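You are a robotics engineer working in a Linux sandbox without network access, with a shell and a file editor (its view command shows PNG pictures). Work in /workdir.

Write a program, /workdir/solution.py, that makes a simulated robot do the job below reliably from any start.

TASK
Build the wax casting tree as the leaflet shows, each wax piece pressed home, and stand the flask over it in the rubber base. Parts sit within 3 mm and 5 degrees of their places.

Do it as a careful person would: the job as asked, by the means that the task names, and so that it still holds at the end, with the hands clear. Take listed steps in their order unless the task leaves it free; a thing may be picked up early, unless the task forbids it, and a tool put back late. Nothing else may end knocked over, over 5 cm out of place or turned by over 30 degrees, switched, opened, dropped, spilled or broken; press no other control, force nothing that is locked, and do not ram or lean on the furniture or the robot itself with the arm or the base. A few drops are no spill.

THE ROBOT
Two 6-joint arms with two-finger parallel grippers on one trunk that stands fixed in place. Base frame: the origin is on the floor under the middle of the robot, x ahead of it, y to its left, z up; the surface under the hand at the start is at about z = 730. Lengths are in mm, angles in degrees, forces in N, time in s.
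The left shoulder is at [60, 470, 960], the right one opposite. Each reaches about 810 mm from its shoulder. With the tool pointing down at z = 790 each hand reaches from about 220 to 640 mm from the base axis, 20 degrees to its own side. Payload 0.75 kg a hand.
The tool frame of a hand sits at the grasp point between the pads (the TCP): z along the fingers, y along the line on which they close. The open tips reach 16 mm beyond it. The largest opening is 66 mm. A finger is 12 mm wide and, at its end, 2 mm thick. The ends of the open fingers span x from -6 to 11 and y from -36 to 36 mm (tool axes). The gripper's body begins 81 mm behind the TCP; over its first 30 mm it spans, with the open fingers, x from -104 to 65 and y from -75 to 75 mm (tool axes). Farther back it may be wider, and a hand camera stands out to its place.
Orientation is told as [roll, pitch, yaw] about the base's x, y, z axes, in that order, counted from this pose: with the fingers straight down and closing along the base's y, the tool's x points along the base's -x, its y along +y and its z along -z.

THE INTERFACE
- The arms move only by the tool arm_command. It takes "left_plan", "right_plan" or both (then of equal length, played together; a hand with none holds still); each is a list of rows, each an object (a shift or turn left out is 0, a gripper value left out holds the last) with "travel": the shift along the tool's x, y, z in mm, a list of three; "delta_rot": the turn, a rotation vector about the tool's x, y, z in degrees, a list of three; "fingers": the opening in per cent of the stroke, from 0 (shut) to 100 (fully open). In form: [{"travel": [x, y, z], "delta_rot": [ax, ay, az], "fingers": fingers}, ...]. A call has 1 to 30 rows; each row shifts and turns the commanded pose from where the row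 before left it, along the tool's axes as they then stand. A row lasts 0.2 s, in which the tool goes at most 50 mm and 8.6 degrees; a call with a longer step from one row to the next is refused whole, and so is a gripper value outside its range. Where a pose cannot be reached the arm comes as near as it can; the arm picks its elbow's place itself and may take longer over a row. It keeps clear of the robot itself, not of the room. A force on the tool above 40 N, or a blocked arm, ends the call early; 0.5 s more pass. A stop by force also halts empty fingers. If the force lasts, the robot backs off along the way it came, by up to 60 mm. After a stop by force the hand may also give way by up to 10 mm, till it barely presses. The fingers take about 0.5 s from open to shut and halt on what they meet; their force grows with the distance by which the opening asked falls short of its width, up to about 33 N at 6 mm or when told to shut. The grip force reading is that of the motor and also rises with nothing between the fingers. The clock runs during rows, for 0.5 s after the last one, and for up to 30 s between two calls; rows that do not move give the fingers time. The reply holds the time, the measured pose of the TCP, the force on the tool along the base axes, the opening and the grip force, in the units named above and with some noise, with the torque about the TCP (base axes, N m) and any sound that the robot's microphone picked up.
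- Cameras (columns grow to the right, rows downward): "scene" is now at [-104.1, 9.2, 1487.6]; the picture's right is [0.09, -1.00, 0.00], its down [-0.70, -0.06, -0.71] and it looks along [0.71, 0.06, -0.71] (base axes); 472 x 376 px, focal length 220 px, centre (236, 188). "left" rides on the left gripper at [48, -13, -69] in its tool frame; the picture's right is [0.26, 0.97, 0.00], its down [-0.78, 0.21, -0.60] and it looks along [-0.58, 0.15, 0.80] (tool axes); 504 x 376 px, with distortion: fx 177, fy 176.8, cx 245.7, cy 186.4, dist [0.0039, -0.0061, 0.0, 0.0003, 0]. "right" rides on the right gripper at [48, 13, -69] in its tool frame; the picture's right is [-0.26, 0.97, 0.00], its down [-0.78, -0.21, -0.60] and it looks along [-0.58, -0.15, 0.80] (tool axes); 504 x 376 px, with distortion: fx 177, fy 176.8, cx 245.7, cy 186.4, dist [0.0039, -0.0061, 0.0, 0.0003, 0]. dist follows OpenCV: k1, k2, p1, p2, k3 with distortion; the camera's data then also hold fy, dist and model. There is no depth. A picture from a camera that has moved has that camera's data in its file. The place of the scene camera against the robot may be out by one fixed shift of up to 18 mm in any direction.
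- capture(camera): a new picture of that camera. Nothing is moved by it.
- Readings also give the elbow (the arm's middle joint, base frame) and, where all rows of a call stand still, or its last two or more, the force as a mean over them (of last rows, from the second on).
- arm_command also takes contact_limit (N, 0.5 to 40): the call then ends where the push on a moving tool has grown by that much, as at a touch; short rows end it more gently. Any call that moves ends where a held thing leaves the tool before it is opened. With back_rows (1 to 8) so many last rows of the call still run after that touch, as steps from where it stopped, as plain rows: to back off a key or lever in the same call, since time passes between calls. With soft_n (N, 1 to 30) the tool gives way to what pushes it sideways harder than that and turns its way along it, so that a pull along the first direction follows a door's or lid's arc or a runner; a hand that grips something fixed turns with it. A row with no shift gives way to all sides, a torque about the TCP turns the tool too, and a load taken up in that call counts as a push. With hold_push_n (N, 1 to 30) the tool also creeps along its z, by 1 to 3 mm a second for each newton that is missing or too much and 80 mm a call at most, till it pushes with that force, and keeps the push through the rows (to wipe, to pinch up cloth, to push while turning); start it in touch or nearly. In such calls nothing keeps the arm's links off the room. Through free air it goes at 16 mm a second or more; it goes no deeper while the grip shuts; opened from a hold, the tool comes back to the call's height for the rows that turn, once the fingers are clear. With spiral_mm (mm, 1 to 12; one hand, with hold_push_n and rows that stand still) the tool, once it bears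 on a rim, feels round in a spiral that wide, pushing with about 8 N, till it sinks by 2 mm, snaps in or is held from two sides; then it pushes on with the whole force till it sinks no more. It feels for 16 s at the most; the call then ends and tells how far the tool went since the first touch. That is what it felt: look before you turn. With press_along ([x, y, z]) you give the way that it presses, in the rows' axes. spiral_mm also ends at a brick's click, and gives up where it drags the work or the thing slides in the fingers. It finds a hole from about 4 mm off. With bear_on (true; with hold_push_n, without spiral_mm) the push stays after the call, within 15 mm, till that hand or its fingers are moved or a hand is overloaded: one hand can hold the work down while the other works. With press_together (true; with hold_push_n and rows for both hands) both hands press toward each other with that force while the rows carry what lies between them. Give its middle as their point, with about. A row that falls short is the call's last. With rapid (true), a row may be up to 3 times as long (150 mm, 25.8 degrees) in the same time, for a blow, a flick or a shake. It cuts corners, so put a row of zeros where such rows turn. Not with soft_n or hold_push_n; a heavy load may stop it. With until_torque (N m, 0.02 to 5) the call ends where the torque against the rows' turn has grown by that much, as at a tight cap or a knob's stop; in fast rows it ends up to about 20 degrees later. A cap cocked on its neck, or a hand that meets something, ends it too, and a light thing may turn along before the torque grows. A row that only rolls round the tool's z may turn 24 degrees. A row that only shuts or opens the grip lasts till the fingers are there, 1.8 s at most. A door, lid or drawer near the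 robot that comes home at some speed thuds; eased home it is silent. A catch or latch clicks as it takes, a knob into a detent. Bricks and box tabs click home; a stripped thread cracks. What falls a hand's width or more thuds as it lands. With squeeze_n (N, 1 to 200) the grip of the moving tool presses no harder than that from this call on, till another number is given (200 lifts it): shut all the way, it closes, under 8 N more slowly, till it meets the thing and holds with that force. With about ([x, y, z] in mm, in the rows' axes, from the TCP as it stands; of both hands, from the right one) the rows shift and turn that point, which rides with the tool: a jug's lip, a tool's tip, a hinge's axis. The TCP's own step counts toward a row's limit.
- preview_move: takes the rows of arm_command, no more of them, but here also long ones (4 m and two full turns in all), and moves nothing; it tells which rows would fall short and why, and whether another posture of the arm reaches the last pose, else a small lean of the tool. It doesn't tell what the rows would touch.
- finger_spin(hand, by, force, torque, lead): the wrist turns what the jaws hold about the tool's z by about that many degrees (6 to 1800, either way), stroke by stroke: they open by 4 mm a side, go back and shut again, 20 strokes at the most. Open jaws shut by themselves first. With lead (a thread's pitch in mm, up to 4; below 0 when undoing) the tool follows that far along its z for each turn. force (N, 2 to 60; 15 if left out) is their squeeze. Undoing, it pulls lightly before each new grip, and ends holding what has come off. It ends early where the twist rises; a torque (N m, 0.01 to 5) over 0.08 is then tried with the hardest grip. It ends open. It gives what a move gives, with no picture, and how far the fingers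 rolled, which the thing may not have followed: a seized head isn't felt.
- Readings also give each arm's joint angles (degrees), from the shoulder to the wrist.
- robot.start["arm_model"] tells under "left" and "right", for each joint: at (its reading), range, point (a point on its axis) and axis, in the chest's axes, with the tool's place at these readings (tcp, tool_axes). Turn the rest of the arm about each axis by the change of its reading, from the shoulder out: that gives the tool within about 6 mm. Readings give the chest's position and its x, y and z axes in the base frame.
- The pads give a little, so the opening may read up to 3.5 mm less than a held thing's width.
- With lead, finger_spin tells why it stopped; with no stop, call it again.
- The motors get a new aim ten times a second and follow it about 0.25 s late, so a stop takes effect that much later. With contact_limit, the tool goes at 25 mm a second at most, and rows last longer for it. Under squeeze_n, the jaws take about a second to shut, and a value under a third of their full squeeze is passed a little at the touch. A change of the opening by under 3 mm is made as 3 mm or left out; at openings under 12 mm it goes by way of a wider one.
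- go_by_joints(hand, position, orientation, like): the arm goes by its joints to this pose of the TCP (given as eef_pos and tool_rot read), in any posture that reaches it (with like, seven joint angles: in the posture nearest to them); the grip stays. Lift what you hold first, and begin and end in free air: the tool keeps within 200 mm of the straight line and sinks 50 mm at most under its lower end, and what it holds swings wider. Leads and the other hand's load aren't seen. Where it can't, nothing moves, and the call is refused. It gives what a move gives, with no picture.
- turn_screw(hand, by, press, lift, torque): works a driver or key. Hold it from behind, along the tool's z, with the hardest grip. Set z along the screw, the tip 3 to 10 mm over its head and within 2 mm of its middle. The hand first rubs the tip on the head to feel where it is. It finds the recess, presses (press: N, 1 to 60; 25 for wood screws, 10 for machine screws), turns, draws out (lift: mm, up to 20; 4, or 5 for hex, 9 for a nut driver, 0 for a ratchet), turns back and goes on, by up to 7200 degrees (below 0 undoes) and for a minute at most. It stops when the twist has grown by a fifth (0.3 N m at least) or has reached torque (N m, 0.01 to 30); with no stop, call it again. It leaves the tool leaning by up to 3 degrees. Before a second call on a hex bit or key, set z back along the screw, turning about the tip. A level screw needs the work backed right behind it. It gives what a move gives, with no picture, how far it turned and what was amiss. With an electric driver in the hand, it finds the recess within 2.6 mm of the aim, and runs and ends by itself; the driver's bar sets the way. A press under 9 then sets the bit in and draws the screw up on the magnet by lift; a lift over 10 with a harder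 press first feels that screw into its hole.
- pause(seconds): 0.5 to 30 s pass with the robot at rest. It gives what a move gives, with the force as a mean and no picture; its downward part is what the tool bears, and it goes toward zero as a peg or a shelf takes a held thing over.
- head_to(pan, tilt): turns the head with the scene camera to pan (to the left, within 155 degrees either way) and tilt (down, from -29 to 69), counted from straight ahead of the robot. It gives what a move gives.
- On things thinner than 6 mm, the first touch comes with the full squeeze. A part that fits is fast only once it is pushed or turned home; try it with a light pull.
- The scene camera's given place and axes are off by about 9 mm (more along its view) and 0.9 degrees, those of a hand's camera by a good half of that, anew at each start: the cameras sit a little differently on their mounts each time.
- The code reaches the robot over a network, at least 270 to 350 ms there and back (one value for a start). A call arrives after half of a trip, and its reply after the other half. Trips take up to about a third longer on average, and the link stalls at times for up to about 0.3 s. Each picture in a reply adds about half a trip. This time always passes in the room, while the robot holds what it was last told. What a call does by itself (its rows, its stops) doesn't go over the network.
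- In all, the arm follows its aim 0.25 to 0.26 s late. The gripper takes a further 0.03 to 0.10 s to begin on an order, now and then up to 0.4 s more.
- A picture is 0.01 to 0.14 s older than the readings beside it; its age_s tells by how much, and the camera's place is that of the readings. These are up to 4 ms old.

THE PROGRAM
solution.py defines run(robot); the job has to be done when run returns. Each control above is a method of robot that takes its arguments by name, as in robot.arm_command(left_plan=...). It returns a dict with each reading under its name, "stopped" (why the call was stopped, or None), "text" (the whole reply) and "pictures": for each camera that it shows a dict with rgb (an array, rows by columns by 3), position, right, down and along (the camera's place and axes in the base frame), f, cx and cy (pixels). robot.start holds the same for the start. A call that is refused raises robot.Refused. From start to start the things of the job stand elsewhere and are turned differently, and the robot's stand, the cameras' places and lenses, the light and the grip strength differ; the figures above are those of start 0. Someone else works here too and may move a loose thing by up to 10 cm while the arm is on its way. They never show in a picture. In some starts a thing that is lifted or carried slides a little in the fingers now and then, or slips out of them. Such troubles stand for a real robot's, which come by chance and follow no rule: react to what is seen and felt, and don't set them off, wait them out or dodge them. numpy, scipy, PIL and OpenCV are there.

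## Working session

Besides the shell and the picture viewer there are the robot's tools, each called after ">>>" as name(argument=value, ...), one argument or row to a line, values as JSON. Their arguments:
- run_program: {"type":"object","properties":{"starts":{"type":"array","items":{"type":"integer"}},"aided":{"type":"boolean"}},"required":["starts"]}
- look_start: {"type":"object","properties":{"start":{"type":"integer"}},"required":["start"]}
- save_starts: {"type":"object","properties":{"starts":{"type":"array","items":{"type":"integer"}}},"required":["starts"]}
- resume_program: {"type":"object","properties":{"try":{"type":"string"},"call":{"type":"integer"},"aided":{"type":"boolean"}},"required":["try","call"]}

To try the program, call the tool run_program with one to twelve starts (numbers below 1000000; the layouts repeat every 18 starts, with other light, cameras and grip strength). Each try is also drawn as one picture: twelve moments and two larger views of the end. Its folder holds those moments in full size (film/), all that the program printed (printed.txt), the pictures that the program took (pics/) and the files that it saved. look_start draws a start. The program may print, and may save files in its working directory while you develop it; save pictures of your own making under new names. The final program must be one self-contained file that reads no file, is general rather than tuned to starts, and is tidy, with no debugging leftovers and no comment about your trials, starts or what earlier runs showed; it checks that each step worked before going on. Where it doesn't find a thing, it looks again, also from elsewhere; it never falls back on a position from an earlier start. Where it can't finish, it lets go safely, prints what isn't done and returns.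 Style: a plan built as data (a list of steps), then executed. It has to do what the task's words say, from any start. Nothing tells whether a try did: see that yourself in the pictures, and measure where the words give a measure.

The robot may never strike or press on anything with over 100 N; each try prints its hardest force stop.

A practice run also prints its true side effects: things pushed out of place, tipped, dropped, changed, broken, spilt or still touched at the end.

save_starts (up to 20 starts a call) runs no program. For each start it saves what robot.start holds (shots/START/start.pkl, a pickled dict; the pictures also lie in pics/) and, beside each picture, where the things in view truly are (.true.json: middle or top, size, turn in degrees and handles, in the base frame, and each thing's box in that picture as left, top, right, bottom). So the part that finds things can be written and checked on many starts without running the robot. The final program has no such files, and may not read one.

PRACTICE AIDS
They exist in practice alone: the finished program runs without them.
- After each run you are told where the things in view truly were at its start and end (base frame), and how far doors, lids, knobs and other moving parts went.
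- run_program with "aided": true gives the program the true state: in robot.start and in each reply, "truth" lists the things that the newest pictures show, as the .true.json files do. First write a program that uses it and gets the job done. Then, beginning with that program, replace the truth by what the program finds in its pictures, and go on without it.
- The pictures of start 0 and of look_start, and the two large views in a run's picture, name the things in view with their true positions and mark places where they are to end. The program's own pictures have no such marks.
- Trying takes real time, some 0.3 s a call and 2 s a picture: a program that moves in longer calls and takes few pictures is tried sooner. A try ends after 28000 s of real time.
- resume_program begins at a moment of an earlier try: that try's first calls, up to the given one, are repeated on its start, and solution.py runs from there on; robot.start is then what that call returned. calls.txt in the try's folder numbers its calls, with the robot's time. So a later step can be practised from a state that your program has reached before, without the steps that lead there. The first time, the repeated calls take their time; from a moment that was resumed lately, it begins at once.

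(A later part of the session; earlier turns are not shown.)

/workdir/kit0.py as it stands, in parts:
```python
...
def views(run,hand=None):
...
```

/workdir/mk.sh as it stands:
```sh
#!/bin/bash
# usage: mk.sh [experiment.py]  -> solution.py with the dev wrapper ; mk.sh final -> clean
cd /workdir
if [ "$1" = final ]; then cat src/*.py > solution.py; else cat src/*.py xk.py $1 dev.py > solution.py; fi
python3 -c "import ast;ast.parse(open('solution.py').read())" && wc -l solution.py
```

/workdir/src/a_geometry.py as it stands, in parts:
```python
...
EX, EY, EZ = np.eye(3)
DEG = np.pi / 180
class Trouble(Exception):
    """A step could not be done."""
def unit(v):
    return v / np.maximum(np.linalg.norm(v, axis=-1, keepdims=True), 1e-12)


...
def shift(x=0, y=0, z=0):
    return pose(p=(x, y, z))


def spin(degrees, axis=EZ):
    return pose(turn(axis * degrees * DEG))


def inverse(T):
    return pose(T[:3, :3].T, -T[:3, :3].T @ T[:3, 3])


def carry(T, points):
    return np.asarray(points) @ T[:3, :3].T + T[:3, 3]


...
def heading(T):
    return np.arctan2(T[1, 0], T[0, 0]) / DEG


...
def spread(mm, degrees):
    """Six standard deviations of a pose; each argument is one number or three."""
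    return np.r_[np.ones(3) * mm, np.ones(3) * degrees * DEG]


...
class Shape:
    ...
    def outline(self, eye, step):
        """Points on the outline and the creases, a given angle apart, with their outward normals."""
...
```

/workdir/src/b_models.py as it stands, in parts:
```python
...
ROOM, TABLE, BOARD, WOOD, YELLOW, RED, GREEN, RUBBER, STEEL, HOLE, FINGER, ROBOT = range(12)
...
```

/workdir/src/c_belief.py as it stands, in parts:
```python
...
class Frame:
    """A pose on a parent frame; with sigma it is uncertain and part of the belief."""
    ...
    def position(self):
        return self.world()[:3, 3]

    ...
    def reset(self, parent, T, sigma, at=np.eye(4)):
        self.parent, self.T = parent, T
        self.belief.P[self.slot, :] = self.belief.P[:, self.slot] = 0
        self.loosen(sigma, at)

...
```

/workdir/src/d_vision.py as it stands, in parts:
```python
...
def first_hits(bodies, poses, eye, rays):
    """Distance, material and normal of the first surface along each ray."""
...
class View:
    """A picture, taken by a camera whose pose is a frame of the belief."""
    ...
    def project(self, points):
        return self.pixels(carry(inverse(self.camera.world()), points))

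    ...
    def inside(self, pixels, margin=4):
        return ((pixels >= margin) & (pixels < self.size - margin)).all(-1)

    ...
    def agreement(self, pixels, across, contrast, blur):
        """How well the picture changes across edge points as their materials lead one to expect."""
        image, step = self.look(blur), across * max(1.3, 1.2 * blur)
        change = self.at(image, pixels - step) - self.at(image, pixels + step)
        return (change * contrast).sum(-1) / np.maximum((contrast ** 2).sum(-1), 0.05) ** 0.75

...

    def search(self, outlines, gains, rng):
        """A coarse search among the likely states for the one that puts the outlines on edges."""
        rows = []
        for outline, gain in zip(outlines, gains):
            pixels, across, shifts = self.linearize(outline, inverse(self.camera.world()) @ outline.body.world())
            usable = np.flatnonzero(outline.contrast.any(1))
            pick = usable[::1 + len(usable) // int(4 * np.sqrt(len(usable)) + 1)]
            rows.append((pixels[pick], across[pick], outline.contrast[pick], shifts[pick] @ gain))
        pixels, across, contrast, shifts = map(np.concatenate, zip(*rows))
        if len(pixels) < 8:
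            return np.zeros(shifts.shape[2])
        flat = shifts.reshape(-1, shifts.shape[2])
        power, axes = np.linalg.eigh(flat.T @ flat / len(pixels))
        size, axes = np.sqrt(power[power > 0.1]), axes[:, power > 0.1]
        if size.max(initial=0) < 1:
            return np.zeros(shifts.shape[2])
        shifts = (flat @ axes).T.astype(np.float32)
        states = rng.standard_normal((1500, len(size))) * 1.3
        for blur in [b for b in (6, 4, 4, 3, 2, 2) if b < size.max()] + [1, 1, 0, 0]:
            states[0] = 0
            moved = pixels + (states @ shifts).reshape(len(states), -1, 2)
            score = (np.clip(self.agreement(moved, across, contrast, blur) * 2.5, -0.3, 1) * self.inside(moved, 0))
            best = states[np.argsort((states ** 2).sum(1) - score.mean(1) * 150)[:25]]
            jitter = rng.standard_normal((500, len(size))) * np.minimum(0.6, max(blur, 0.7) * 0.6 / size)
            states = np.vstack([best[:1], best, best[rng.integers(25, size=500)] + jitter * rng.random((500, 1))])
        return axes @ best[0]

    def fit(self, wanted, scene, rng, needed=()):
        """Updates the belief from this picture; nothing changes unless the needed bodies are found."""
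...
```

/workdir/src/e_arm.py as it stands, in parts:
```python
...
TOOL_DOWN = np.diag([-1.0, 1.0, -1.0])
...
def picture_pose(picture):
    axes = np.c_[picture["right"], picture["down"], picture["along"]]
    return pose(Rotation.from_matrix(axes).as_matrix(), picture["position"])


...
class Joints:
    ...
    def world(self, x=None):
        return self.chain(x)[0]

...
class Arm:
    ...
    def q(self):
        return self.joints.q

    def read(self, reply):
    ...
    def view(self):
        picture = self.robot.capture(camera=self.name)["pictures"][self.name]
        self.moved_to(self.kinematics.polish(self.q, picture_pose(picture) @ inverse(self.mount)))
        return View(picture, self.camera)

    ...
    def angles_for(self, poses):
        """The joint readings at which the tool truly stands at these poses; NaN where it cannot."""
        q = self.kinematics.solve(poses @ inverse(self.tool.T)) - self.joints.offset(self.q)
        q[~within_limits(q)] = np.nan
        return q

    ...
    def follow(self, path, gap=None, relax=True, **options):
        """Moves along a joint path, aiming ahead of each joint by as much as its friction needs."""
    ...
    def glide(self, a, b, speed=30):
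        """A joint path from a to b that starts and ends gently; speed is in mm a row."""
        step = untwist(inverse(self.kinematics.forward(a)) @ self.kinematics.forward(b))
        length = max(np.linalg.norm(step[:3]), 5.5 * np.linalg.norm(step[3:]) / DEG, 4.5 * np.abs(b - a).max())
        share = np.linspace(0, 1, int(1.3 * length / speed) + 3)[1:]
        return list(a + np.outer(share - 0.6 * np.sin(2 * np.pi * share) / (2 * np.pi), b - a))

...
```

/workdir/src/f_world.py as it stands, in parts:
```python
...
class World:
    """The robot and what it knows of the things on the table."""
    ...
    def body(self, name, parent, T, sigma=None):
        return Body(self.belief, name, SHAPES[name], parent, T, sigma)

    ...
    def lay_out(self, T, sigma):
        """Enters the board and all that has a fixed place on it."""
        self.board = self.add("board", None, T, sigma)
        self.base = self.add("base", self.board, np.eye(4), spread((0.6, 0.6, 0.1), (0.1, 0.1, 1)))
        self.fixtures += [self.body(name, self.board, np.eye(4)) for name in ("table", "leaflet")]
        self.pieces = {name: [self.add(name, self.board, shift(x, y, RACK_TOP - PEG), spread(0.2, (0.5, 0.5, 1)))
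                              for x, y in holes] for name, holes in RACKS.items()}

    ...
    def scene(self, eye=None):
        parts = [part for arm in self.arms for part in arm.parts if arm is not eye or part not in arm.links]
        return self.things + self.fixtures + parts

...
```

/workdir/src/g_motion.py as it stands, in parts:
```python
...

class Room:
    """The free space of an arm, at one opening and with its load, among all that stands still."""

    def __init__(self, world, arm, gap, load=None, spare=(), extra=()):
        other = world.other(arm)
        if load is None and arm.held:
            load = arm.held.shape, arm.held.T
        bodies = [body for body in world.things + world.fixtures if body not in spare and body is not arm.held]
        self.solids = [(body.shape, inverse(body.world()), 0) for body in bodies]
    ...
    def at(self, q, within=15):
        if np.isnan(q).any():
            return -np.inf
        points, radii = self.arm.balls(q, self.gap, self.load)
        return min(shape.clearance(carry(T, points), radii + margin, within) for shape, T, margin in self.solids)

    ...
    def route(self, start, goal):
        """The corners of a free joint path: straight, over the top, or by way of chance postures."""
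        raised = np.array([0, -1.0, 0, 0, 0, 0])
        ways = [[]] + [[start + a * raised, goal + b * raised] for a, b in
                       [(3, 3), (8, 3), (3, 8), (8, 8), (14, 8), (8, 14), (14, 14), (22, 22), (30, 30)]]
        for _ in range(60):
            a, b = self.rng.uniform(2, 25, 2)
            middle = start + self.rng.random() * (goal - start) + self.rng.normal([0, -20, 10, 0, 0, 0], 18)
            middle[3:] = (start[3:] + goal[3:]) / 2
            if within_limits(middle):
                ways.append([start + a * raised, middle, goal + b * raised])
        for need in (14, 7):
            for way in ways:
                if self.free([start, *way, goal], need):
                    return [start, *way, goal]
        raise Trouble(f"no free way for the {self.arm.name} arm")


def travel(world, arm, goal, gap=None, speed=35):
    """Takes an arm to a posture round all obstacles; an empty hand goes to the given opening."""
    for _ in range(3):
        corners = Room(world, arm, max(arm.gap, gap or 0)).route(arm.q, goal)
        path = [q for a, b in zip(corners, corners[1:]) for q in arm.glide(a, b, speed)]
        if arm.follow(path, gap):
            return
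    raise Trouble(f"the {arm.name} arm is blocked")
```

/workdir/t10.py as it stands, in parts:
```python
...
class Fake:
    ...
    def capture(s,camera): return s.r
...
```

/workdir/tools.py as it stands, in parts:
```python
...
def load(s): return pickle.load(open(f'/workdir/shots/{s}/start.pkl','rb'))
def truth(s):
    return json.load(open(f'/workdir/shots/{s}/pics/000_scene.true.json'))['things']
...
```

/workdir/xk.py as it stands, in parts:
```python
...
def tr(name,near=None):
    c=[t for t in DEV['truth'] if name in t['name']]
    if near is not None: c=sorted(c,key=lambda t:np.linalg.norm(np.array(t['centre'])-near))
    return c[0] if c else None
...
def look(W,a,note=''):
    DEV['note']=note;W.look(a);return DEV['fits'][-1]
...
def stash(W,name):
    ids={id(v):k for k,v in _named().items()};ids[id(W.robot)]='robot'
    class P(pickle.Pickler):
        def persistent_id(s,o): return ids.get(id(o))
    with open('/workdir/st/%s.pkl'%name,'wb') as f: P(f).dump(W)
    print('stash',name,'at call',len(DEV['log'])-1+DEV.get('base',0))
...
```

View /workdir/v/a.png

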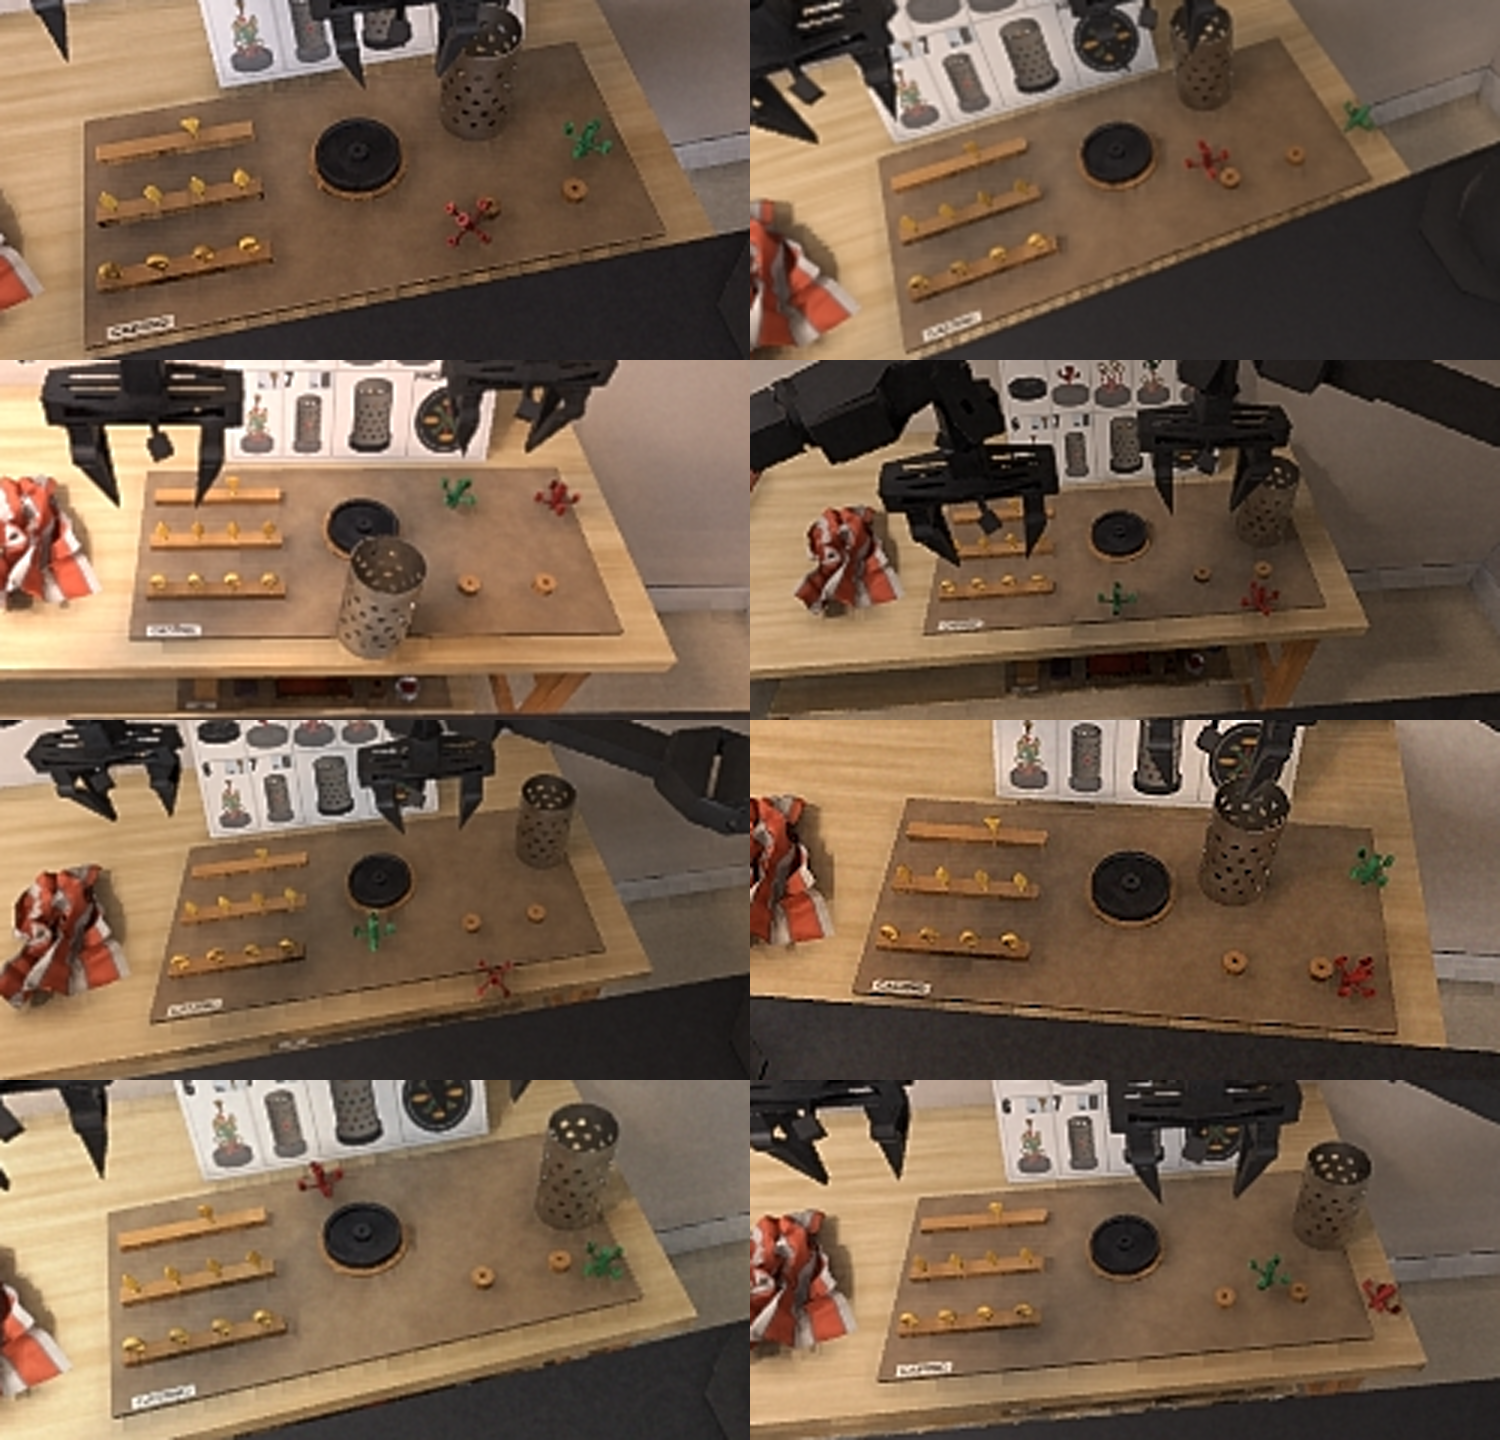

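```bash
cd /workdir; python3 - <<'EOF'
import re
s=open('src/d_vision.py').read()
s=s.replace('''    def search(self, outlines, gains, rng):''','''    def scan(self, frame, bodies, scene, poses):
        """How well the picture shows the bodies, for each of several poses of the frame they stand on."""
        outlines = self.outlines(bodies, scene)
        local = [inverse(frame.world()) @ outline.body.world() for outline in outlines]
        points = np.vstack([carry(T, outline.points) for outline, T in zip(outlines, local)])
        normals = np.vstack([outline.normals @ T[:3, :3].T for outline, T in zip(outlines, local)])
        contrast, scores = np.vstack([outline.contrast for outline in outlines]), []
        for batch in np.array_split(poses, len(poses) // 1000 + 1):
            pixels, beside = (self.project(p @ batch[:, :3, :3].transpose(0, 2, 1) + batch[:, None, :3, 3])
                              for p in (points, points + normals))
            fitting = self.agreement(pixels, unit(beside - pixels), contrast, 1)
            scores.append((np.clip(fitting * 2.5, -0.3, 1) * self.inside(pixels, 0)).mean(1))
        return np.concatenate(scores)

    def search(self, outlines, gains, rng):''')
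open('src/d_vision.py','w').write(s)
EOF
cat >> src/g_motion.py <<'EOF'
def vantage(world, arm, points, distances, cost, floor=0):
    """The free posture of least cost in which an arm's camera has a clear view of all the points.

    The cost is a function of the camera's positions; floor is the lowest height for the hand.
    """
    rng, count, middle = world.rng, 6000, points.mean(0)
    azimuth, rise = rng.uniform(-180, 180, count), rng.uniform(8, 75, count)
    away = Rotation.from_euler("ZY", np.c_[azimuth, -rise], degrees=True).apply(EX)
    eyes = middle + away * rng.uniform(*distances, (count, 1))
    angles = np.c_[azimuth + 180 + rng.uniform(-55, 55, count), -rng.uniform(-5, 70, count), rng.normal(0, 8, count)]
    poses = np.tile(np.eye(4), (count, 1, 1))
    poses[:, :3, :3] = Rotation.from_euler("ZYX", angles, degrees=True).as_matrix() @ TOOL_DOWN
    poses[:, :3, 3] = eyes - poses[:, :3, :3] @ arm.camera.T[:3, 3]
    postures = arm.angles_for(poses)
    rays = unit(points - eyes[:, None]) @ poses[:, :3, :3]
    seen = rays @ arm.camera.T[:3, :3]
    good = (np.abs(seen[..., :2]) < seen[..., 2:] * [1.1, 0.85]).all((1, 2)) & ~np.isnan(postures[:, 0])
    good = np.flatnonzero(good & (np.minimum(poses[:, 2, 3], eyes[:, 2]) > floor))
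    hand = arm.covers + [arm.housing]
    for margin in (0, 0.12 * EX, -0.12 * EX, 0.12 * EY, -0.12 * EY):
        hits = first_hits(hand, [part.T for part in hand], arm.camera.T[:3, 3], unit(rays[good] + margin).reshape(-1, 3))
        good = good[(hits[0] > 1e8).reshape(len(good), len(points)).all(1)]
    costs = cost(eyes[good]) + 0.001 * np.abs(postures[good] - arm.q).max(1)
    return [postures[i] for i in good[np.argsort(costs)]], eyes[good[np.argsort(costs)]]


EOF
cat > t32.py <<'EOF'
from env import *
from tools import load,truth
class Rb: pass
def board(W,view):
    poses=np.array([shift(x,y,739)@spin(a) for x in range(360,640,7) for y in range(-260,180,7) for a in (-6,-3,0,3,6)])
    sc=view.scan(W.board,W.things,W.things+W.fixtures[1:],poses);i=sc.argmax()
    far=np.linalg.norm(poses[:,:2,3]-poses[i,:2,3],axis=1)>30
    return poses[i],sc[i],sc[far].max()
for s in range(18):
    r=Rb();r.start=load(s);W=World(r);W.lay_out(shift(480,-40,739),spread((6,6,3),(.1,.1,2)))
    P=r.start['pictures']['scene'];cam=Frame(W.belief,None,picture_pose(P),spread((10,10,16),.7));v=View(P,cam)
    t0=time.time();T,a,b=board(W,v);W.board.T=T;ok=v.fit(W.things,W.scene(),W.rng,[W.board])
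    t=[x for x in truth(s) if 'board' in x['name']][0]['centre']
    print(s,T[:2,3]-t[:2]-[20,0],'%.0f'%heading(T),'%.2f %.2f'%(a,b),ok,W.board.position-t-[20,0,-2],'%.1f'%heading(W.board.world()),'%.2f %.2f'%(W.board.support,W.base.support),'%.1fs'%(time.time()-t0))
EOF
export OMP_NUM_THREADS=1 OPENBLAS_NUM_THREADS=1; python3 t32.py
```

```text
0 [-5. -8.] -3 0.24 0.16 True [-7.33 -8.21  0.67] -1.2 0.70 0.65 8.3s
1 [31. -5.] 0 0.28 0.15 True [26.57 -5.64  0.01] -0.4 0.60 0.82 8.2s
2 [ 17. -20.] 0 0.25 0.13 True [ 14.73 -19.45   0.21] -0.9 0.68 0.76 6.9s
3 [24. -5.] 0 0.28 0.15 True [20.64 -4.8  -0.25] 0.1 0.70 0.80 6.5s
4 [22.  4.] 0 0.27 0.17 True [19.71  4.03  0.43] 0.3 0.72 0.55 5.8s
5 [  2. -15.] 0 0.32 0.19 True [  0.69 -14.46   0.1 ] -0.8 0.73 0.78 4.1s
6 [ 7. -7.] 0 0.31 0.18 True [ 4.41 -6.49  0.02] -0.3 0.76 0.85 5.8s
7 [-21. -13.] 0 0.30 0.20 True [-20.53 -12.42   0.45] 0.1 0.76 0.72 6.5s
8 [-12.  22.] 0 0.33 0.19 True [-11.36  21.14  -0.  ] 0.3 0.68 0.74 7.9s
9 [-12.   9.] 0 0.32 0.18 True [-13.68   9.07  -0.61] -0.1 0.73 0.77 6.0s
10 [9. 7.] 0 0.32 0.19 True [7.49 5.87 0.11] 0.2 0.74 0.79 6.0s
11 [-13.  10.] 0 0.36 0.21 True [-11.9    9.72  -0.02] -0.2 0.72 0.70 4.3s
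12 [30.  8.] 0 0.27 0.15 True [27.67  8.02  0.66] -0.5 0.68 0.87 4.3s
13 [10.  0.] 3 0.26 0.15 True [ 9.36  0.36 -0.56] 0.8 0.69 0.84 7.3s
14 [-4. -6.] 0 0.30 0.17 True [-5.04 -7.02  0.44] 0.6 0.64 0.86 6.0s
15 [  2. -11.] 0 0.26 0.17 True [  0.   -10.9    0.93] -0.4 0.75 0.59 3.2s
16 [23. 30.] 0 0.29 0.17 True [20.05 28.9   0.03] 0.3 0.75 0.80 3.8s
17 [-5.  7.] 0 0.29 0.18 True [-7.78  6.83  0.21] 0.5 0.76 0.78 3.6s
```

```bash
cd /workdir; python3 - <<'EOF'
s=open('src/g_motion.py').read()
s=s[:s.index('def travel(')]
s+='''def travel(world, arm, goal, gap=None, speed=35):
    """Takes an arm to a posture round all obstacles; an empty hand goes to the given opening."""
    other = world.other(arm)
    for _ in range(3):
        try:
            corners = Room(world, arm, max(arm.gap, gap or 0)).route(arm.q, goal)
        except Trouble:
            if goal is PARKED or other.held or np.abs(other.q - PARKED).max() < 5:
                raise
            park(world, other)
            continue
        path = [q for a, b in zip(corners, corners[1:]) for q in arm.glide(a, b, speed)]
        if arm.follow(path, gap):
            return
    raise Trouble(f"the {arm.name} arm is blocked")


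def park(world, arm):
    if np.abs(arm.q - PARKED).max() > 5:
        travel(world, arm, PARKED, speed=45)


def vantages(world, arm, points, distances, floor):
    """Postures, with the camera's positions, that have the points in the picture and beside the hand."""
    rng, count = world.rng, 8000
    azimuth, rise = rng.uniform(-180, 180, count), rng.uniform(8, 75, count)
    away = Rotation.from_euler("ZY", np.c_[azimuth, -rise], degrees=True).apply(EX)
    eyes = points.mean(0) + away * rng.uniform(*distances, (count, 1))
    angles = np.c_[azimuth + 180 + rng.uniform(-55, 55, count), -rng.uniform(-5, 70, count), rng.normal(0, 8, count)]
    poses = np.tile(np.eye(4), (count, 1, 1))
    poses[:, :3, :3] = Rotation.from_euler("ZYX", angles, degrees=True).as_matrix() @ TOOL_DOWN
    poses[:, :3, 3] = eyes - poses[:, :3, :3] @ arm.camera.T[:3, 3]
    postures = arm.angles_for(poses)
    rays = unit(points - eyes[:, None]) @ poses[:, :3, :3]
    seen = rays @ arm.camera.T[:3, :3]
    good = (np.abs(seen[..., :2]) < seen[..., 2:] * [1.1, 0.85]).all((1, 2)) & ~np.isnan(postures[:, 0])
    good = np.flatnonzero(good & (np.minimum(poses[:, 2, 3], eyes[:, 2]) > floor))
    hand = arm.covers + [arm.housing]
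    for margin in (0.12 * EX, -0.12 * EX, 0.12 * EY, -0.12 * EY):
        sights = unit(rays[good] + margin).reshape(-1, 3)
        hits = first_hits(hand, [part.T for part in hand], arm.camera.T[:3, 3], sights)[1]
        good = good[(hits == ROOM).reshape(len(good), len(points)).all(1)]
    return postures[good], eyes[good]


def watch(world, arm, points, distances, cost, floor=0, ignored=()):
    """Takes an arm to the best place from which its camera has a clear view; tells if there is one.

    The cost is a function of the camera's positions, and floor is the least height of the hand.
    """
    postures, eyes = vantages(world, arm, points, distances, floor)
    costs = cost(eyes) + 0.001 * np.abs(postures - arm.q).max(1)
    scene = [body for body in world.scene() if body not in arm.parts and body not in ignored]
    poses, room, tries = [body.world() for body in scene], Room(world, arm, arm.gap), 0
    for i in np.argsort(costs)[:400]:
        clear = first_hits(scene, poses, eyes[i], unit(points - eyes[i]))[0] > np.linalg.norm(points - eyes[i], axis=1) - 4
        if clear.all() and room.at(postures[i]) > 12 and tries < 3:
            try:
                travel(world, arm, postures[i])
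                return True
            except Trouble:
                tries += 1
    return False


'''
s=s.replace('''class Room:''','''PARKED = np.array([0, 0, 105, 0, 62, 0.0])


class Room:''')
s=s.replace('''        for need in (14, 7):
            for way in ways:''','''        for need in (14, 7) if self.at(goal) > -1 else ():
            for way in ways:''')
open('src/g_motion.py','w').write(s)
EOF
cat > x12.py <<'EOF'
def run(robot):
    W=World(robot);L,R=W.arms
    for a in W.arms:
        View(robot.start['pictures'][a.name],a.camera).fit(a.fingers,a.fingers,W.rng)
    for a in W.arms: park(W,a)
    W.lay_out(shift(480,-40,739),spread((6,6,3),(.1,.1,2)))
    P=robot.capture(camera='scene')['pictures']['scene'];cam=Frame(W.belief,None,picture_pose(P),spread((10,10,16),.8));v=View(P,cam)
    poses=np.array([shift(x,y,739)@spin(a) for x in range(360,640,7) for y in range(-260,180,7) for a in (-4,0,4)])
    W.board.reset(None,poses[v.scan(W.board,W.things,W.things+W.fixtures[1:],poses).argmax()],spread((25,25,3),(.1,.1,2)))
    print(v.fit(W.things,W.scene(),W.rng,[W.board]),W.board.position);W.views=[]
    def keep(v):
        v.scene=[(b.name,b.shape,inverse(W.board.world())@b.world()) for b in W.scene()]
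        v.camera=Frame(W.belief,W.board,inverse(W.board.world())@v.camera.world());W.views.append(v)
    keep(v)
    for a,pts,az in((L,[(-110,290,0),(70,290,0),(0,0,0)],170),(L,[(-110,140,0),(70,190,0),(0,0,0)],90),(R,[(0,0,0),(-130,-150,0),(50,-200,0)],180),(R,[(0,0,0),(-130,-150,0),(50,-200,0)],-100)):
        pts=carry(W.board.world(),pts);want=pts.mean(0)+330*unit(np.array([np.cos(az*DEG),np.sin(az*DEG),1.6]))
        print(watch(W,a,pts,(250,400),lambda e:np.linalg.norm(e-want,axis=1)/300,floor=930),a.q.round(),a.camera.position.round())
        W.look(a);keep(W.view);print(W.board.position,'%.2f %.2f %.0f'%(W.board.support,W.base.support,W.view.surprise))
        if az==90: park(W,a)
    for v in W.views: v.looks={0:v.looks[0]}
    t=tr('board')['centre'];stash(W,'survey_%d_%d_%d'%(t[0],t[1],tr('flask')['centre'][1]))
EOF
./mk.sh x12.py
```

```text
1186 solution.py
```

>>> run_program(
  starts=[1,3,4,7,10,13,17,5],
  aided=true,
)

```text
start 1: the program ran to its end; ended at 15 s after 7 calls; force stops 0; side effects: none; picture: runs/021_start1/film.png
truly, at the start (base frame, mm): steel casting flask middle [462.0, -238.0, 809.0], turned 41.0 degrees; red wax tier middle [290.0, -183.0, 760.0], turned 120.0 degrees; green wax tier middle [369.0, -350.0, 766.0], turned 89.0 degrees; beeswax ring middle [310.0, 210.0, 762.0], turned -90.0 degrees; beeswax ring middle [310.0, 160.0, 762.0], turned -90.0 degrees; beeswax ring middle [310.0, 110.0, 762.0], turned -90.0 degrees; beeswax ring middle [310.0, 60.0, 762.0], turned -90.0 degrees; beeswax leaf middle [400.0, 210.0, 765.0], turned -90.0 degrees; beeswax leaf middle [400.0, 160.0, 765.0], turned -90.0 degrees; beeswax leaf middle [400.0, 110.0, 765.0], turned -90.0 degrees; beeswax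 leaf middle [400.0, 60.0, 765.0], turned -90.0 degrees; beeswax fan middle [490.0, 110.0, 764.0], turned -90.0 degrees; rubber sprue base middle [420.0, -80.0, 750.0], turned -90.0 degrees; casting kit board middle [400.0, -80.0, 741.0], turned -90.0 degrees; striped cloth middle [415.0, 413.0, 757.0], its own corners [[514.0, 461.0, 748.0], [546.0, 416.0, 744.0], [325.0, 295.0, 730.0], [319.0, 464.0, 730.0]], 29% lying open; casting tree leaflet middle [681.0, -134.0, 863.0], turned -90.0 degrees
truly, at the end (base frame, mm): steel casting flask middle [462.0, -238.0, 809.0], turned 41.0 degrees; red wax tier middle [290.0, -183.0, 760.0], turned 120.0 degrees; green wax tier middle [369.0, -350.0, 766.0], turned 89.0 degrees; striped cloth middle [415.0, 413.0, 757.0], its own corners [[514.0, 461.0, 748.0], [546.0, 416.0, 744.0], [325.0, 295.0, 730.0], [319.0, 464.0, 730.0]], 29% lying open; cloth box middle [350.0, 765.0, 755.0], turned -90.0 degrees; cedar lid middle [597.0, 765.0, 748.0], turned -90.0 degrees; casting tree leaflet middle [681.0, -134.0, 863.0], turned -90.0 degrees
True [433.91 -84.81 739.17]
False [ -0.  -0. 105.   1.  62.  -1.] [ 386.  456. 1047.]
[419.96 -72.15 738.96] 0.29 0.00 8
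False [ -1.  -0. 105.   1.  62.  -1.] [ 395.  452. 1062.]
[417.89 -71.44 738.85] 0.35 0.00 0
False [ -0.  -0. 105.   1.  62.  -1.] [ 382. -459. 1054.]
[416.86 -79.7  738.49] 0.70 0.00 3
False [ -1.   0. 105.   1.  62.  -1.] [ 382. -451. 1057.]
[418.27 -80.2  738.36] 0.68 0.00 0
Traceback (most recent call last):
  File "solution.py", line 1184, in run
    try: _run(_Tap(robot))
         ~~~~^^^^^^^^^^^^^
  File "solution.py", line 1155, in run
    t=tr('board')['centre'];stash(W,'survey_%d_%d_%d'%(t[0],t[1],tr('flask')['centre'][1]))
      ~~~~~~~~~~~^^^^^^^^^^
TypeError: 'NoneType' object is not subscriptable

start 3: the program ran to its end; ended at 15 s after 7 calls; force stops 0; side effects: none; picture: runs/021_start3/film.png
truly, at the start (base frame, mm): steel casting flask middle [494.0, -247.0, 809.0], turned -80.0 degrees; red wax tier middle [350.0, -194.0, 762.0], turned -6.0 degrees; green wax tier middle [340.0, -436.0, 748.0], turned 102.0 degrees; beeswax ring middle [310.0, 210.0, 762.0], turned -90.0 degrees; beeswax ring middle [310.0, 160.0, 762.0], turned -90.0 degrees; beeswax ring middle [310.0, 110.0, 762.0], turned -90.0 degrees; beeswax ring middle [310.0, 60.0, 762.0], turned -90.0 degrees; beeswax leaf middle [400.0, 210.0, 765.0], turned -90.0 degrees; beeswax leaf middle [400.0, 160.0, 765.0], turned -90.0 degrees; beeswax leaf middle [400.0, 110.0, 765.0], turned -90.0 degrees; beeswax leaf middle [400.0, 60.0, 765.0], turned -90.0 degrees; beeswax fan middle [490.0, 110.0, 764.0], turned -90.0 degrees; rubber sprue base middle [420.0, -80.0, 750.0], turned -90.0 degrees; casting kit board middle [400.0, -80.0, 741.0], turned -90.0 degrees; striped cloth middle [415.0, 413.0, 757.0], its own corners [[514.0, 461.0, 748.0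], [546.0, 416.0, 744.0], [325.0, 295.0, 730.0], [319.0, 464.0, 730.0]], 29% lying open; casting tree leaflet middle [674.0, 12.0, 863.0], turned -91.0 degrees
truly, at the end (base frame, mm): steel casting flask middle [494.0, -247.0, 809.0], turned -80.0 degrees; red wax tier middle [350.0, -194.0, 762.0], turned -6.0 degrees; green wax tier middle [340.0, -436.0, 748.0], turned 102.0 degrees; beeswax fan middle [490.0, 110.0, 764.0], turned -90.0 degrees; striped cloth middle [415.0, 413.0, 757.0], its own corners [[514.0, 461.0, 748.0], [546.0, 416.0, 744.0], [325.0, 295.0, 730.0], [319.0, 464.0, 730.0]], 29% lying open; cloth box middle [350.0, 765.0, 755.0], turned -90.0 degrees; cedar lid middle [597.0, 765.0, 748.0], turned -90.0 degrees
True [433.13 -84.51 738.99]
False [ -0.  -0. 105.   1.  62.  -1.] [ 383.  461. 1053.]
[430.88 -82.   739.4 ] 0.77 0.00 2
False [ -0.  -0. 106.   1.  62.  -1.] [ 386.  460. 1058.]
[431.52 -80.31 739.64] 0.78 0.00 0
False [ -0.  -0. 105.   1.  62.  -1.] [ 394. -458. 1038.]
[430.52 -88.71 739.16] 0.80 0.00 4
False [ -0.  -0. 105.   1.  62.  -1.] [ 394. -457. 1042.]
[431.37 -90.41 738.99] 0.76 0.00 1
Traceback (most recent call last):
  File "solution.py", line 1184, in run
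    try: _run(_Tap(robot))
         ~~~~^^^^^^^^^^^^^
  File "solution.py", line 1155, in run
    t=tr('board')['centre'];stash(W,'survey_%d_%d_%d'%(t[0],t[1],tr('flask')['centre'][1]))
      ~~~~~~~~~~~^^^^^^^^^^
TypeError: 'NoneType' object is not subscriptable

start 4: the program ran to its end; ended at 15 s after 7 calls; force stops 0; side effects: none; picture: runs/021_start4/film.png
truly, at the start (base frame, mm): steel casting flask middle [346.0, -171.0, 809.0], turned 38.0 degrees; red wax tier middle [566.0, -475.0, 762.0], turned 86.0 degrees; green wax tier middle [570.0, -324.0, 766.0], turned 179.0 degrees; beeswax ring middle [410.0, 110.0, 762.0], turned -90.0 degrees; beeswax ring middle [410.0, 60.0, 762.0], turned -90.0 degrees; beeswax ring middle [410.0, 10.0, 762.0], turned -90.0 degrees; beeswax ring middle [410.0, -40.0, 762.0], turned -90.0 degrees; beeswax leaf middle [500.0, 110.0, 765.0], turned -90.0 degrees; beeswax leaf middle [500.0, 60.0, 765.0], turned -90.0 degrees; beeswax leaf middle [500.0, 10.0, 765.0], turned -90.0 degrees; beeswax leaf middle [500.0, -40.0, 765.0], turned -90.0 degrees; beeswax fan middle [590.0, 10.0, 764.0], turned -90.0 degrees; rubber sprue base middle [520.0, -180.0, 750.0], turned -90.0 degrees; casting kit board middle [500.0, -180.0, 741.0], turned -90.0 degrees; casting tree leaflet middle [776.0, -190.0, 863.0], turned -90.0 degrees; striped cloth middle [515.0, 313.0, 757.0], its own corners [[614.0, 361.0, 748.0], [646.0, 316.0, 744.0], [425.0, 195.0, 730.0], [419.0, 364.0, 730.0]], 29% lying open
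truly, at the end (base frame, mm): steel casting flask middle [346.0, -171.0, 809.0], turned 38.0 degrees; red wax tier middle [566.0, -475.0, 762.0], turned 86.0 degrees; green wax tier middle [570.0, -324.0, 766.0], turned 179.0 degrees; beeswax leaf middle [500.0, 110.0, 765.0], turned -90.0 degrees; striped cloth middle [515.0, 313.0, 757.0], its own corners [[614.0, 361.0, 748.0], [646.0, 316.0, 744.0], [425.0, 195.0, 730.0], [419.0, 364.0, 730.0]], 29% lying open; cloth box middle [450.0, 665.0, 755.0], turned -90.0 degrees; rubber sprue base middle [520.0, -180.0, 750.0], turned -90.0 degrees; cedar lid middle [697.0, 665.0, 748.0], turned -90.0 degrees; casting kit board middle [500.0, -180.0, 741.0], turned -90.0 degrees
True [ 532.58 -176.95  739.57]
False [ -0.  -0. 106.   1.  62.  -1.] [ 390.  463. 1045.]
[ 527.59 -171.66  738.07] 0.90 0.00 5
False [ -0.  -0. 106.   1.  62.  -1.] [ 387.  463. 1046.]
[ 527.22 -171.52  737.8 ] 0.90 0.00 0
False [ -0.  -0. 105.   1.  62.  -0.] [ 402. -459. 1037.]
[ 522.   -172.16  740.06] 0.65 0.82 7
False [ -0.  -0. 105.   1.  62.  -0.] [ 407. -457. 1028.]
[ 522.4  -172.29  740.41] 0.63 0.84 1
stash survey_500_-180_-171 at call 7

start 7: the program ran to its end; ended at 16 s after 7 calls; force stops 0; side effects: none; picture: runs/021_start7/film.png
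truly, at the start (base frame, mm): steel casting flask middle [567.0, -290.0, 809.0], turned -180.0 degrees; red wax tier middle [396.0, -246.0, 762.0], turned -170.0 degrees; green wax tier middle [408.0, -15.0, 766.0], turned -52.0 degrees; beeswax ring middle [460.0, 260.0, 762.0], turned -90.0 degrees; beeswax ring middle [460.0, 210.0, 762.0], turned -90.0 degrees; beeswax ring middle [460.0, 160.0, 762.0], turned -90.0 degrees; beeswax ring middle [460.0, 110.0, 762.0], turned -90.0 degrees; beeswax leaf middle [550.0, 260.0, 765.0], turned -90.0 degrees; beeswax leaf middle [550.0, 210.0, 765.0], turned -90.0 degrees; beeswax leaf middle [550.0, 160.0, 765.0], turned -90.0 degrees; beeswax leaf middle [550.0, 110.0, 765.0], turned -90.0 degrees; beeswax fan middle [640.0, 160.0, 764.0], turned -90.0 degrees; rubber sprue base middle [570.0, -30.0, 750.0], turned -90.0 degrees; casting kit board middle [550.0, -30.0, 741.0], turned -90.0 degrees
truly, at the end (base frame, mm): steel casting flask middle [567.0, -290.0, 809.0], turned -180.0 degrees; red wax tier middle [396.0, -246.0, 762.0], turned -170.0 degrees; green wax tier middle [408.0, -15.0, 766.0], turned -52.0 degrees; beeswax ring middle [460.0, 260.0, 762.0], turned -90.0 degrees; beeswax leaf middle [550.0, 260.0, 765.0], turned -90.0 degrees; beeswax leaf middle [550.0, 210.0, 765.0], turned -90.0 degrees; beeswax leaf middle [550.0, 160.0, 765.0], turned -90.0 degrees; beeswax leaf middle [550.0, 110.0, 765.0], turned -90.0 degrees; beeswax fan middle [640.0, 160.0, 764.0], turned -90.0 degrees; striped cloth middle [565.0, 463.0, 757.0], its own corners [[664.0, 511.0, 748.0], [696.0, 466.0, 744.0], [475.0, 345.0, 730.0], [469.0, 514.0, 730.0]], 29% lying open; cloth box middle [500.0, 815.0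, 755.0], turned -90.0 degrees
True [556.44 -39.01 739.64]
False [ -1.  -0. 105.   1.  62.  -1.] [ 392.  457. 1045.]
[559.64 -24.58 739.36] 0.82 0.00 14
False [ -1.  -0. 105.   1.  62.  -1.] [ 391.  461. 1044.]
[560.36 -24.91 739.16] 0.79 0.00 2
False [ -1.  -0. 105.   1.  62.  -1.] [ 394. -459. 1035.]
[563.9  -26.64 739.49] 0.49 0.58 10
False [ -0.  -0. 105.   1.  62.  -1.] [ 392. -444. 1034.]
[564.74 -26.61 739.68] 0.47 0.58 1
Traceback (most recent call last):
  File "solution.py", line 1184, in run
    try: _run(_Tap(robot))
         ~~~~^^^^^^^^^^^^^
  File "solution.py", line 1155, in run
    t=tr('board')['centre'];stash(W,'survey_%d_%d_%d'%(t[0],t[1],tr('flask')['centre'][1]))
      ~~~~~~~~~~~^^^^^^^^^^
TypeError: 'NoneType' object is not subscriptable

start 10: the program ran to its end; ended at 14 s after 7 calls; force stops 0; side effects: none; picture: runs/021_start10/film.png
truly, at the start (base frame, mm): steel casting flask middle [500.0, -265.0, 809.0], turned 118.0 degrees; red wax tier middle [268.0, -130.0, 750.0], turned 38.0 degrees; green wax tier middle [361.0, 34.0, 766.0], turned 130.0 degrees; beeswax ring middle [360.0, 310.0, 762.0], turned -90.0 degrees; beeswax ring middle [360.0, 260.0, 762.0], turned -90.0 degrees; beeswax ring middle [360.0, 210.0, 762.0], turned -90.0 degrees; beeswax ring middle [360.0, 160.0, 762.0], turned -90.0 degrees; beeswax leaf middle [450.0, 310.0, 765.0], turned -90.0 degrees; beeswax leaf middle [450.0, 260.0, 765.0], turned -90.0 degrees; beeswax leaf middle [450.0, 210.0, 765.0], turned -90.0 degrees; beeswax leaf middle [450.0, 160.0, 765.0], turned -90.0 degrees; beeswax fan middle [540.0, 210.0, 764.0], turned -90.0 degrees; rubber sprue base middle [470.0, 20.0, 750.0], turned -90.0 degrees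; casting kit board middle [450.0, 20.0, 741.0], turned -90.0 degrees; striped cloth middle [465.0, 513.0, 757.0], its own corners [[564.0, 561.0, 748.0], [596.0, 516.0, 744.0], [375.0, 395.0, 730.0], [369.0, 564.0, 730.0]], 29% lying open; casting tree leaflet middle [728.0, 109.0, 863.0], turned -90.0 degrees
truly, at the end (base frame, mm): steel casting flask middle [500.0, -265.0, 809.0], turned 118.0 degrees; red wax tier middle [268.0, -130.0, 750.0], turned 38.0 degrees; green wax tier middle [361.0, 34.0, 766.0], turned 130.0 degrees; beeswax leaf middle [450.0, 310.0, 765.0], turned -90.0 degrees; beeswax leaf middle [450.0, 260.0, 765.0], turned -90.0 degrees; beeswax leaf middle [450.0, 210.0, 765.0], turned -90.0 degrees; beeswax leaf middle [450.0, 160.0, 765.0], turned -90.0 degrees; beeswax fan middle [540.0, 210.0, 764.0], turned -90.0 degrees; striped cloth middle [465.0, 513.0, 757.0], its own corners [[564.0, 561.0, 748.0], [596.0, 516.0, 744.0], [375.0, 395.0, 730.0], [369.0, 564.0, 730.0]], 29% lying open
True [468.54  17.11 738.96]
False [ -0.  -0. 105.   1.  62.  -0.] [ 383.  458. 1056.]
[464.64  11.44 736.85] 0.64 0.00 13
False [ -0.  -0. 105.   1.  62.  -1.] [ 377.  453. 1060.]
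[463.89  12.41 736.45] 0.62 0.00 5
False [ -0.   0. 105.   1.  62.  -1.] [ 398. -460. 1038.]
[465.35  13.   736.44] 0.37 0.00 2
False [ -1.  -0. 105.   1.  62.  -1.] [ 395. -464. 1032.]
[464.53  12.84 736.42] 0.41 0.00 1
Traceback (most recent call last):
  File "solution.py", line 1184, in run
    try: _run(_Tap(robot))
         ~~~~^^^^^^^^^^^^^
  File "solution.py", line 1155, in run
    t=tr('board')['centre'];stash(W,'survey_%d_%d_%d'%(t[0],t[1],tr('flask')['centre'][1]))
      ~~~~~~~~~~~^^^^^^^^^^
TypeError: 'NoneType' object is not subscriptable

start 13: the program ran to its end; ended at 15 s after 7 calls; force stops 0; side effects: none; picture: runs/021_start13/film.png
truly, at the start (base frame, mm): steel casting flask middle [451.0, -113.0, 809.0], turned 161.0 degrees; red wax tier middle [300.0, -257.0, 760.0], turned 146.0 degrees; green wax tier middle [460.0, -288.0, 766.0], turned 161.0 degrees; beeswax ring middle [310.0, 310.0, 762.0], turned -90.0 degrees; beeswax ring middle [310.0, 260.0, 762.0], turned -90.0 degrees; beeswax ring middle [310.0, 210.0, 762.0], turned -90.0 degrees; beeswax ring middle [310.0, 160.0, 762.0], turned -90.0 degrees; beeswax leaf middle [400.0, 310.0, 765.0], turned -90.0 degrees; beeswax leaf middle [400.0, 260.0, 765.0], turned -90.0 degrees; beeswax leaf middle [400.0, 210.0, 765.0], turned -90.0 degrees; beeswax leaf middle [400.0, 160.0, 765.0], turned -90.0 degrees; beeswax fan middle [490.0, 210.0, 764.0], turned -90.0 degrees; rubber sprue base middle [420.0, 20.0, 750.0], turned -90.0 degrees; casting kit board middle [400.0, 20.0, 741.0], turned -90.0 degrees; striped cloth middle [415.0, 513.0, 757.0], its own corners [[514.0, 561.0, 748.0], [546.0, 516.0, 744.0], [325.0, 395.0, 730.0], [319.0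, 564.0, 730.0]], 29% lying open; casting tree leaflet middle [677.0, 16.0, 863.0], turned -89.0 degrees
truly, at the end (base frame, mm): steel casting flask middle [451.0, -113.0, 809.0], turned 161.0 degrees; red wax tier middle [300.0, -257.0, 760.0], turned 146.0 degrees; green wax tier middle [460.0, -288.0, 766.0], turned 161.0 degrees; beeswax fan middle [490.0, 210.0, 764.0], turned -90.0 degrees; striped cloth middle [415.0, 513.0, 757.0], its own corners [[514.0, 561.0, 748.0], [546.0, 516.0, 744.0], [325.0, 395.0, 730.0], [319.0, 564.0, 730.0]], 29% lying open
True [426.79  21.31 738.52]
False [ -0.  -0. 105.   0.  62.  -0.] [ 395.  458. 1042.]
[421.86  19.65 738.49] 0.72 0.00 5
False [ -0.  -0. 105.   1.  62.  -0.] [ 394.  463. 1040.]
[421.62  21.51 738.15] 0.77 0.00 1
False [ -1.  -0. 105.   2.  62.  -1.] [ 392. -459. 1044.]
[419.55  18.63 738.16] 0.44 0.00 1
False [ -1.   0. 105.   1.  62.  -1.] [ 392. -452. 1042.]
[419.31  19.29 738.53] 0.55 0.00 1
Traceback (most recent call last):
  File "solution.py", line 1184, in run
    try: _run(_Tap(robot))
         ~~~~^^^^^^^^^^^^^
  File "solution.py", line 1155, in run
    t=tr('board')['centre'];stash(W,'survey_%d_%d_%d'%(t[0],t[1],tr('flask')['centre'][1]))
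      ~~~~~~~~~~~^^^^^^^^^^
TypeError: 'NoneType' object is not subscriptable

start 17: the program ran to its end; ended at 15 s after 7 calls; force stops 0; side effects: none; picture: runs/021_start17/film.png
truly, at the start (base frame, mm): steel casting flask middle [483.0, -283.0, 809.0], turned 135.0 degrees; red wax tier middle [343.0, -331.0, 750.0], turned -129.0 degrees; green wax tier middle [385.0, -179.0, 766.0], turned -81.0 degrees; beeswax ring middle [360.0, 310.0, 762.0], turned -90.0 degrees; beeswax ring middle [360.0, 260.0, 762.0], turned -90.0 degrees; beeswax ring middle [360.0, 210.0, 762.0], turned -90.0 degrees; beeswax ring middle [360.0, 160.0, 762.0], turned -90.0 degrees; beeswax leaf middle [450.0, 310.0, 765.0], turned -90.0 degrees; beeswax leaf middle [450.0, 260.0, 765.0], turned -90.0 degrees; beeswax leaf middle [450.0, 210.0, 765.0], turned -90.0 degrees; beeswax leaf middle [450.0, 160.0, 765.0], turned -90.0 degrees; beeswax fan middle [540.0, 210.0, 764.0], turned -90.0 degrees; rubber sprue base middle [470.0, 20.0, 750.0], turned -90.0 degrees; casting kit board middle [450.0, 20.0, 741.0], turned -90.0 degrees; striped cloth middle [465.0, 513.0, 757.0], its own corners [[564.0, 561.0, 748.0], [596.0, 516.0, 744.0], [375.0, 395.0, 730.0], [369.0, 564.0, 730.0]], 29% lying open
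truly, at the end (base frame, mm): steel casting flask middle [483.0, -283.0, 809.0], turned 135.0 degrees; red wax tier middle [343.0, -331.0, 750.0], turned -129.0 degrees; green wax tier middle [385.0, -179.0, 766.0], turned -81.0 degrees; beeswax leaf middle [450.0, 310.0, 765.0], turned -90.0 degrees; beeswax leaf middle [450.0, 260.0, 765.0], turned -90.0 degrees; beeswax leaf middle [450.0, 210.0, 765.0], turned -90.0 degrees; beeswax fan middle [540.0, 210.0, 764.0], turned -90.0 degrees; striped cloth middle [465.0, 513.0, 757.0], its own corners [[564.0, 561.0, 748.0], [596.0, 516.0, 744.0], [375.0, 395.0, 730.0], [369.0, 564.0, 730.0]], 29% lying open
True [451.67  26.56 739.35]
False [ -0.   0. 105.   1.  62.  -0.] [ 393.  461. 1037.]
[464.13  10.28 738.45] 0.69 0.00 11
False [ -0.   0. 105.   1.  62.  -0.] [ 387.  454. 1038.]
[464.96   9.16 738.45] 0.66 0.00 2
False [ -1.   0. 105.   2.  62.  -1.] [ 379. -460. 1046.]
[466.08   9.48 738.88] 0.46 0.00 3
False [ -1.   0. 105.   2.  62.  -1.] [ 379. -455. 1044.]
[467.08  11.   739.52] 0.49 0.00 1
Traceback (most recent call last):
  File "solution.py", line 1184, in run
    try: _run(_Tap(robot))
         ~~~~^^^^^^^^^^^^^
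  File "solution.py", line 1155, in run
    t=tr('board')['centre'];stash(W,'survey_%d_%d_%d'%(t[0],t[1],tr('flask')['centre'][1]))
      ~~~~~~~~~~~^^^^^^^^^^
TypeError: 'NoneType' object is not subscriptable

start 5: the program ran to its end; ended at 16 s after 7 calls; force stops 0; side effects: none; picture: runs/021_start5/film.png
truly, at the start (base frame, mm): steel casting flask middle [481.0, -229.0, 809.0], turned 105.0 degrees; red wax tier middle [390.0, -190.0, 759.0], turned 90.0 degrees; green wax tier middle [298.0, 14.0, 766.0], turned 86.0 degrees; beeswax ring middle [360.0, 360.0, 762.0], turned -90.0 degrees; beeswax ring middle [360.0, 310.0, 762.0], turned -90.0 degrees; beeswax ring middle [360.0, 260.0, 762.0], turned -90.0 degrees; beeswax ring middle [360.0, 210.0, 762.0], turned -90.0 degrees; beeswax leaf middle [450.0, 360.0, 765.0], turned -90.0 degrees; beeswax leaf middle [450.0, 310.0, 765.0], turned -90.0 degrees; beeswax leaf middle [450.0, 260.0, 765.0], turned -90.0 degrees; beeswax leaf middle [450.0, 210.0, 765.0], turned -90.0 degrees; beeswax fan middle [540.0, 260.0, 764.0], turned -90.0 degrees; rubber sprue base middle [470.0, 70.0, 750.0], turned -90.0 degrees; casting kit board middle [450.0, 70.0, 741.0], turned -90.0 degrees; striped cloth middle [465.0, 563.0, 757.0], its own corners [[564.0, 611.0, 748.0], [596.0, 566.0, 744.0], [375.0, 445.0, 730.0], [369.0, 614.0, 730.0]], 29% lying open
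truly, at the end (base frame, mm): steel casting flask middle [481.0, -229.0, 809.0], turned 105.0 degrees; red wax tier middle [390.0, -190.0, 759.0], turned 90.0 degrees; green wax tier middle [298.0, 14.0, 766.0], turned 86.0 degrees; beeswax leaf middle [450.0, 360.0, 765.0], turned -90.0 degrees; beeswax leaf middle [450.0, 310.0, 765.0], turned -90.0 degrees; beeswax leaf middle [450.0, 260.0, 765.0], turned -90.0 degrees; beeswax fan middle [540.0, 260.0, 764.0], turned -90.0 degrees; striped cloth middle [465.0, 563.0, 757.0], its own corners [[564.0, 611.0, 748.0], [596.0, 566.0, 744.0], [375.0, 445.0, 730.0], [369.0, 614.0, 730.0]], 29% lying open
True [464.49  55.58 739.13]
False [ -0.   1. 105.   1.  62.  -1.] [ 389.  464. 1037.]
[460.03  71.85 738.23] 0.62 0.00 10
False [ -0.   0. 105.   1.  62.  -0.] [ 385.  465. 1035.]
[460.13  73.14 738.09] 0.61 0.00 2
False [ -1.  -0. 105.   2.  62.  -1.] [ 397. -457. 1045.]
[461.27  73.54 738.44] 0.38 0.00 2
False [ -1.  -0. 105.   2.  62.  -1.] [ 395. -452. 1041.]
[461.69  74.15 738.77] 0.37 0.00 0
Traceback (most recent call last):
  File "solution.py", line 1184, in run
    try: _run(_Tap(robot))
         ~~~~^^^^^^^^^^^^^
  File "solution.py", line 1155, in run
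    t=tr('board')['centre'];stash(W,'survey_%d_%d_%d'%(t[0],t[1],tr('flask')['centre'][1]))
      ~~~~~~~~~~~^^^^^^^^^^
TypeError: 'NoneType' object is not subscriptable
```

```bash
ls /workdir/st
```

```text
red_hover.pkl
red_in.pkl
ring_hover.pkl
survey_500_-180_-171.pkl
```

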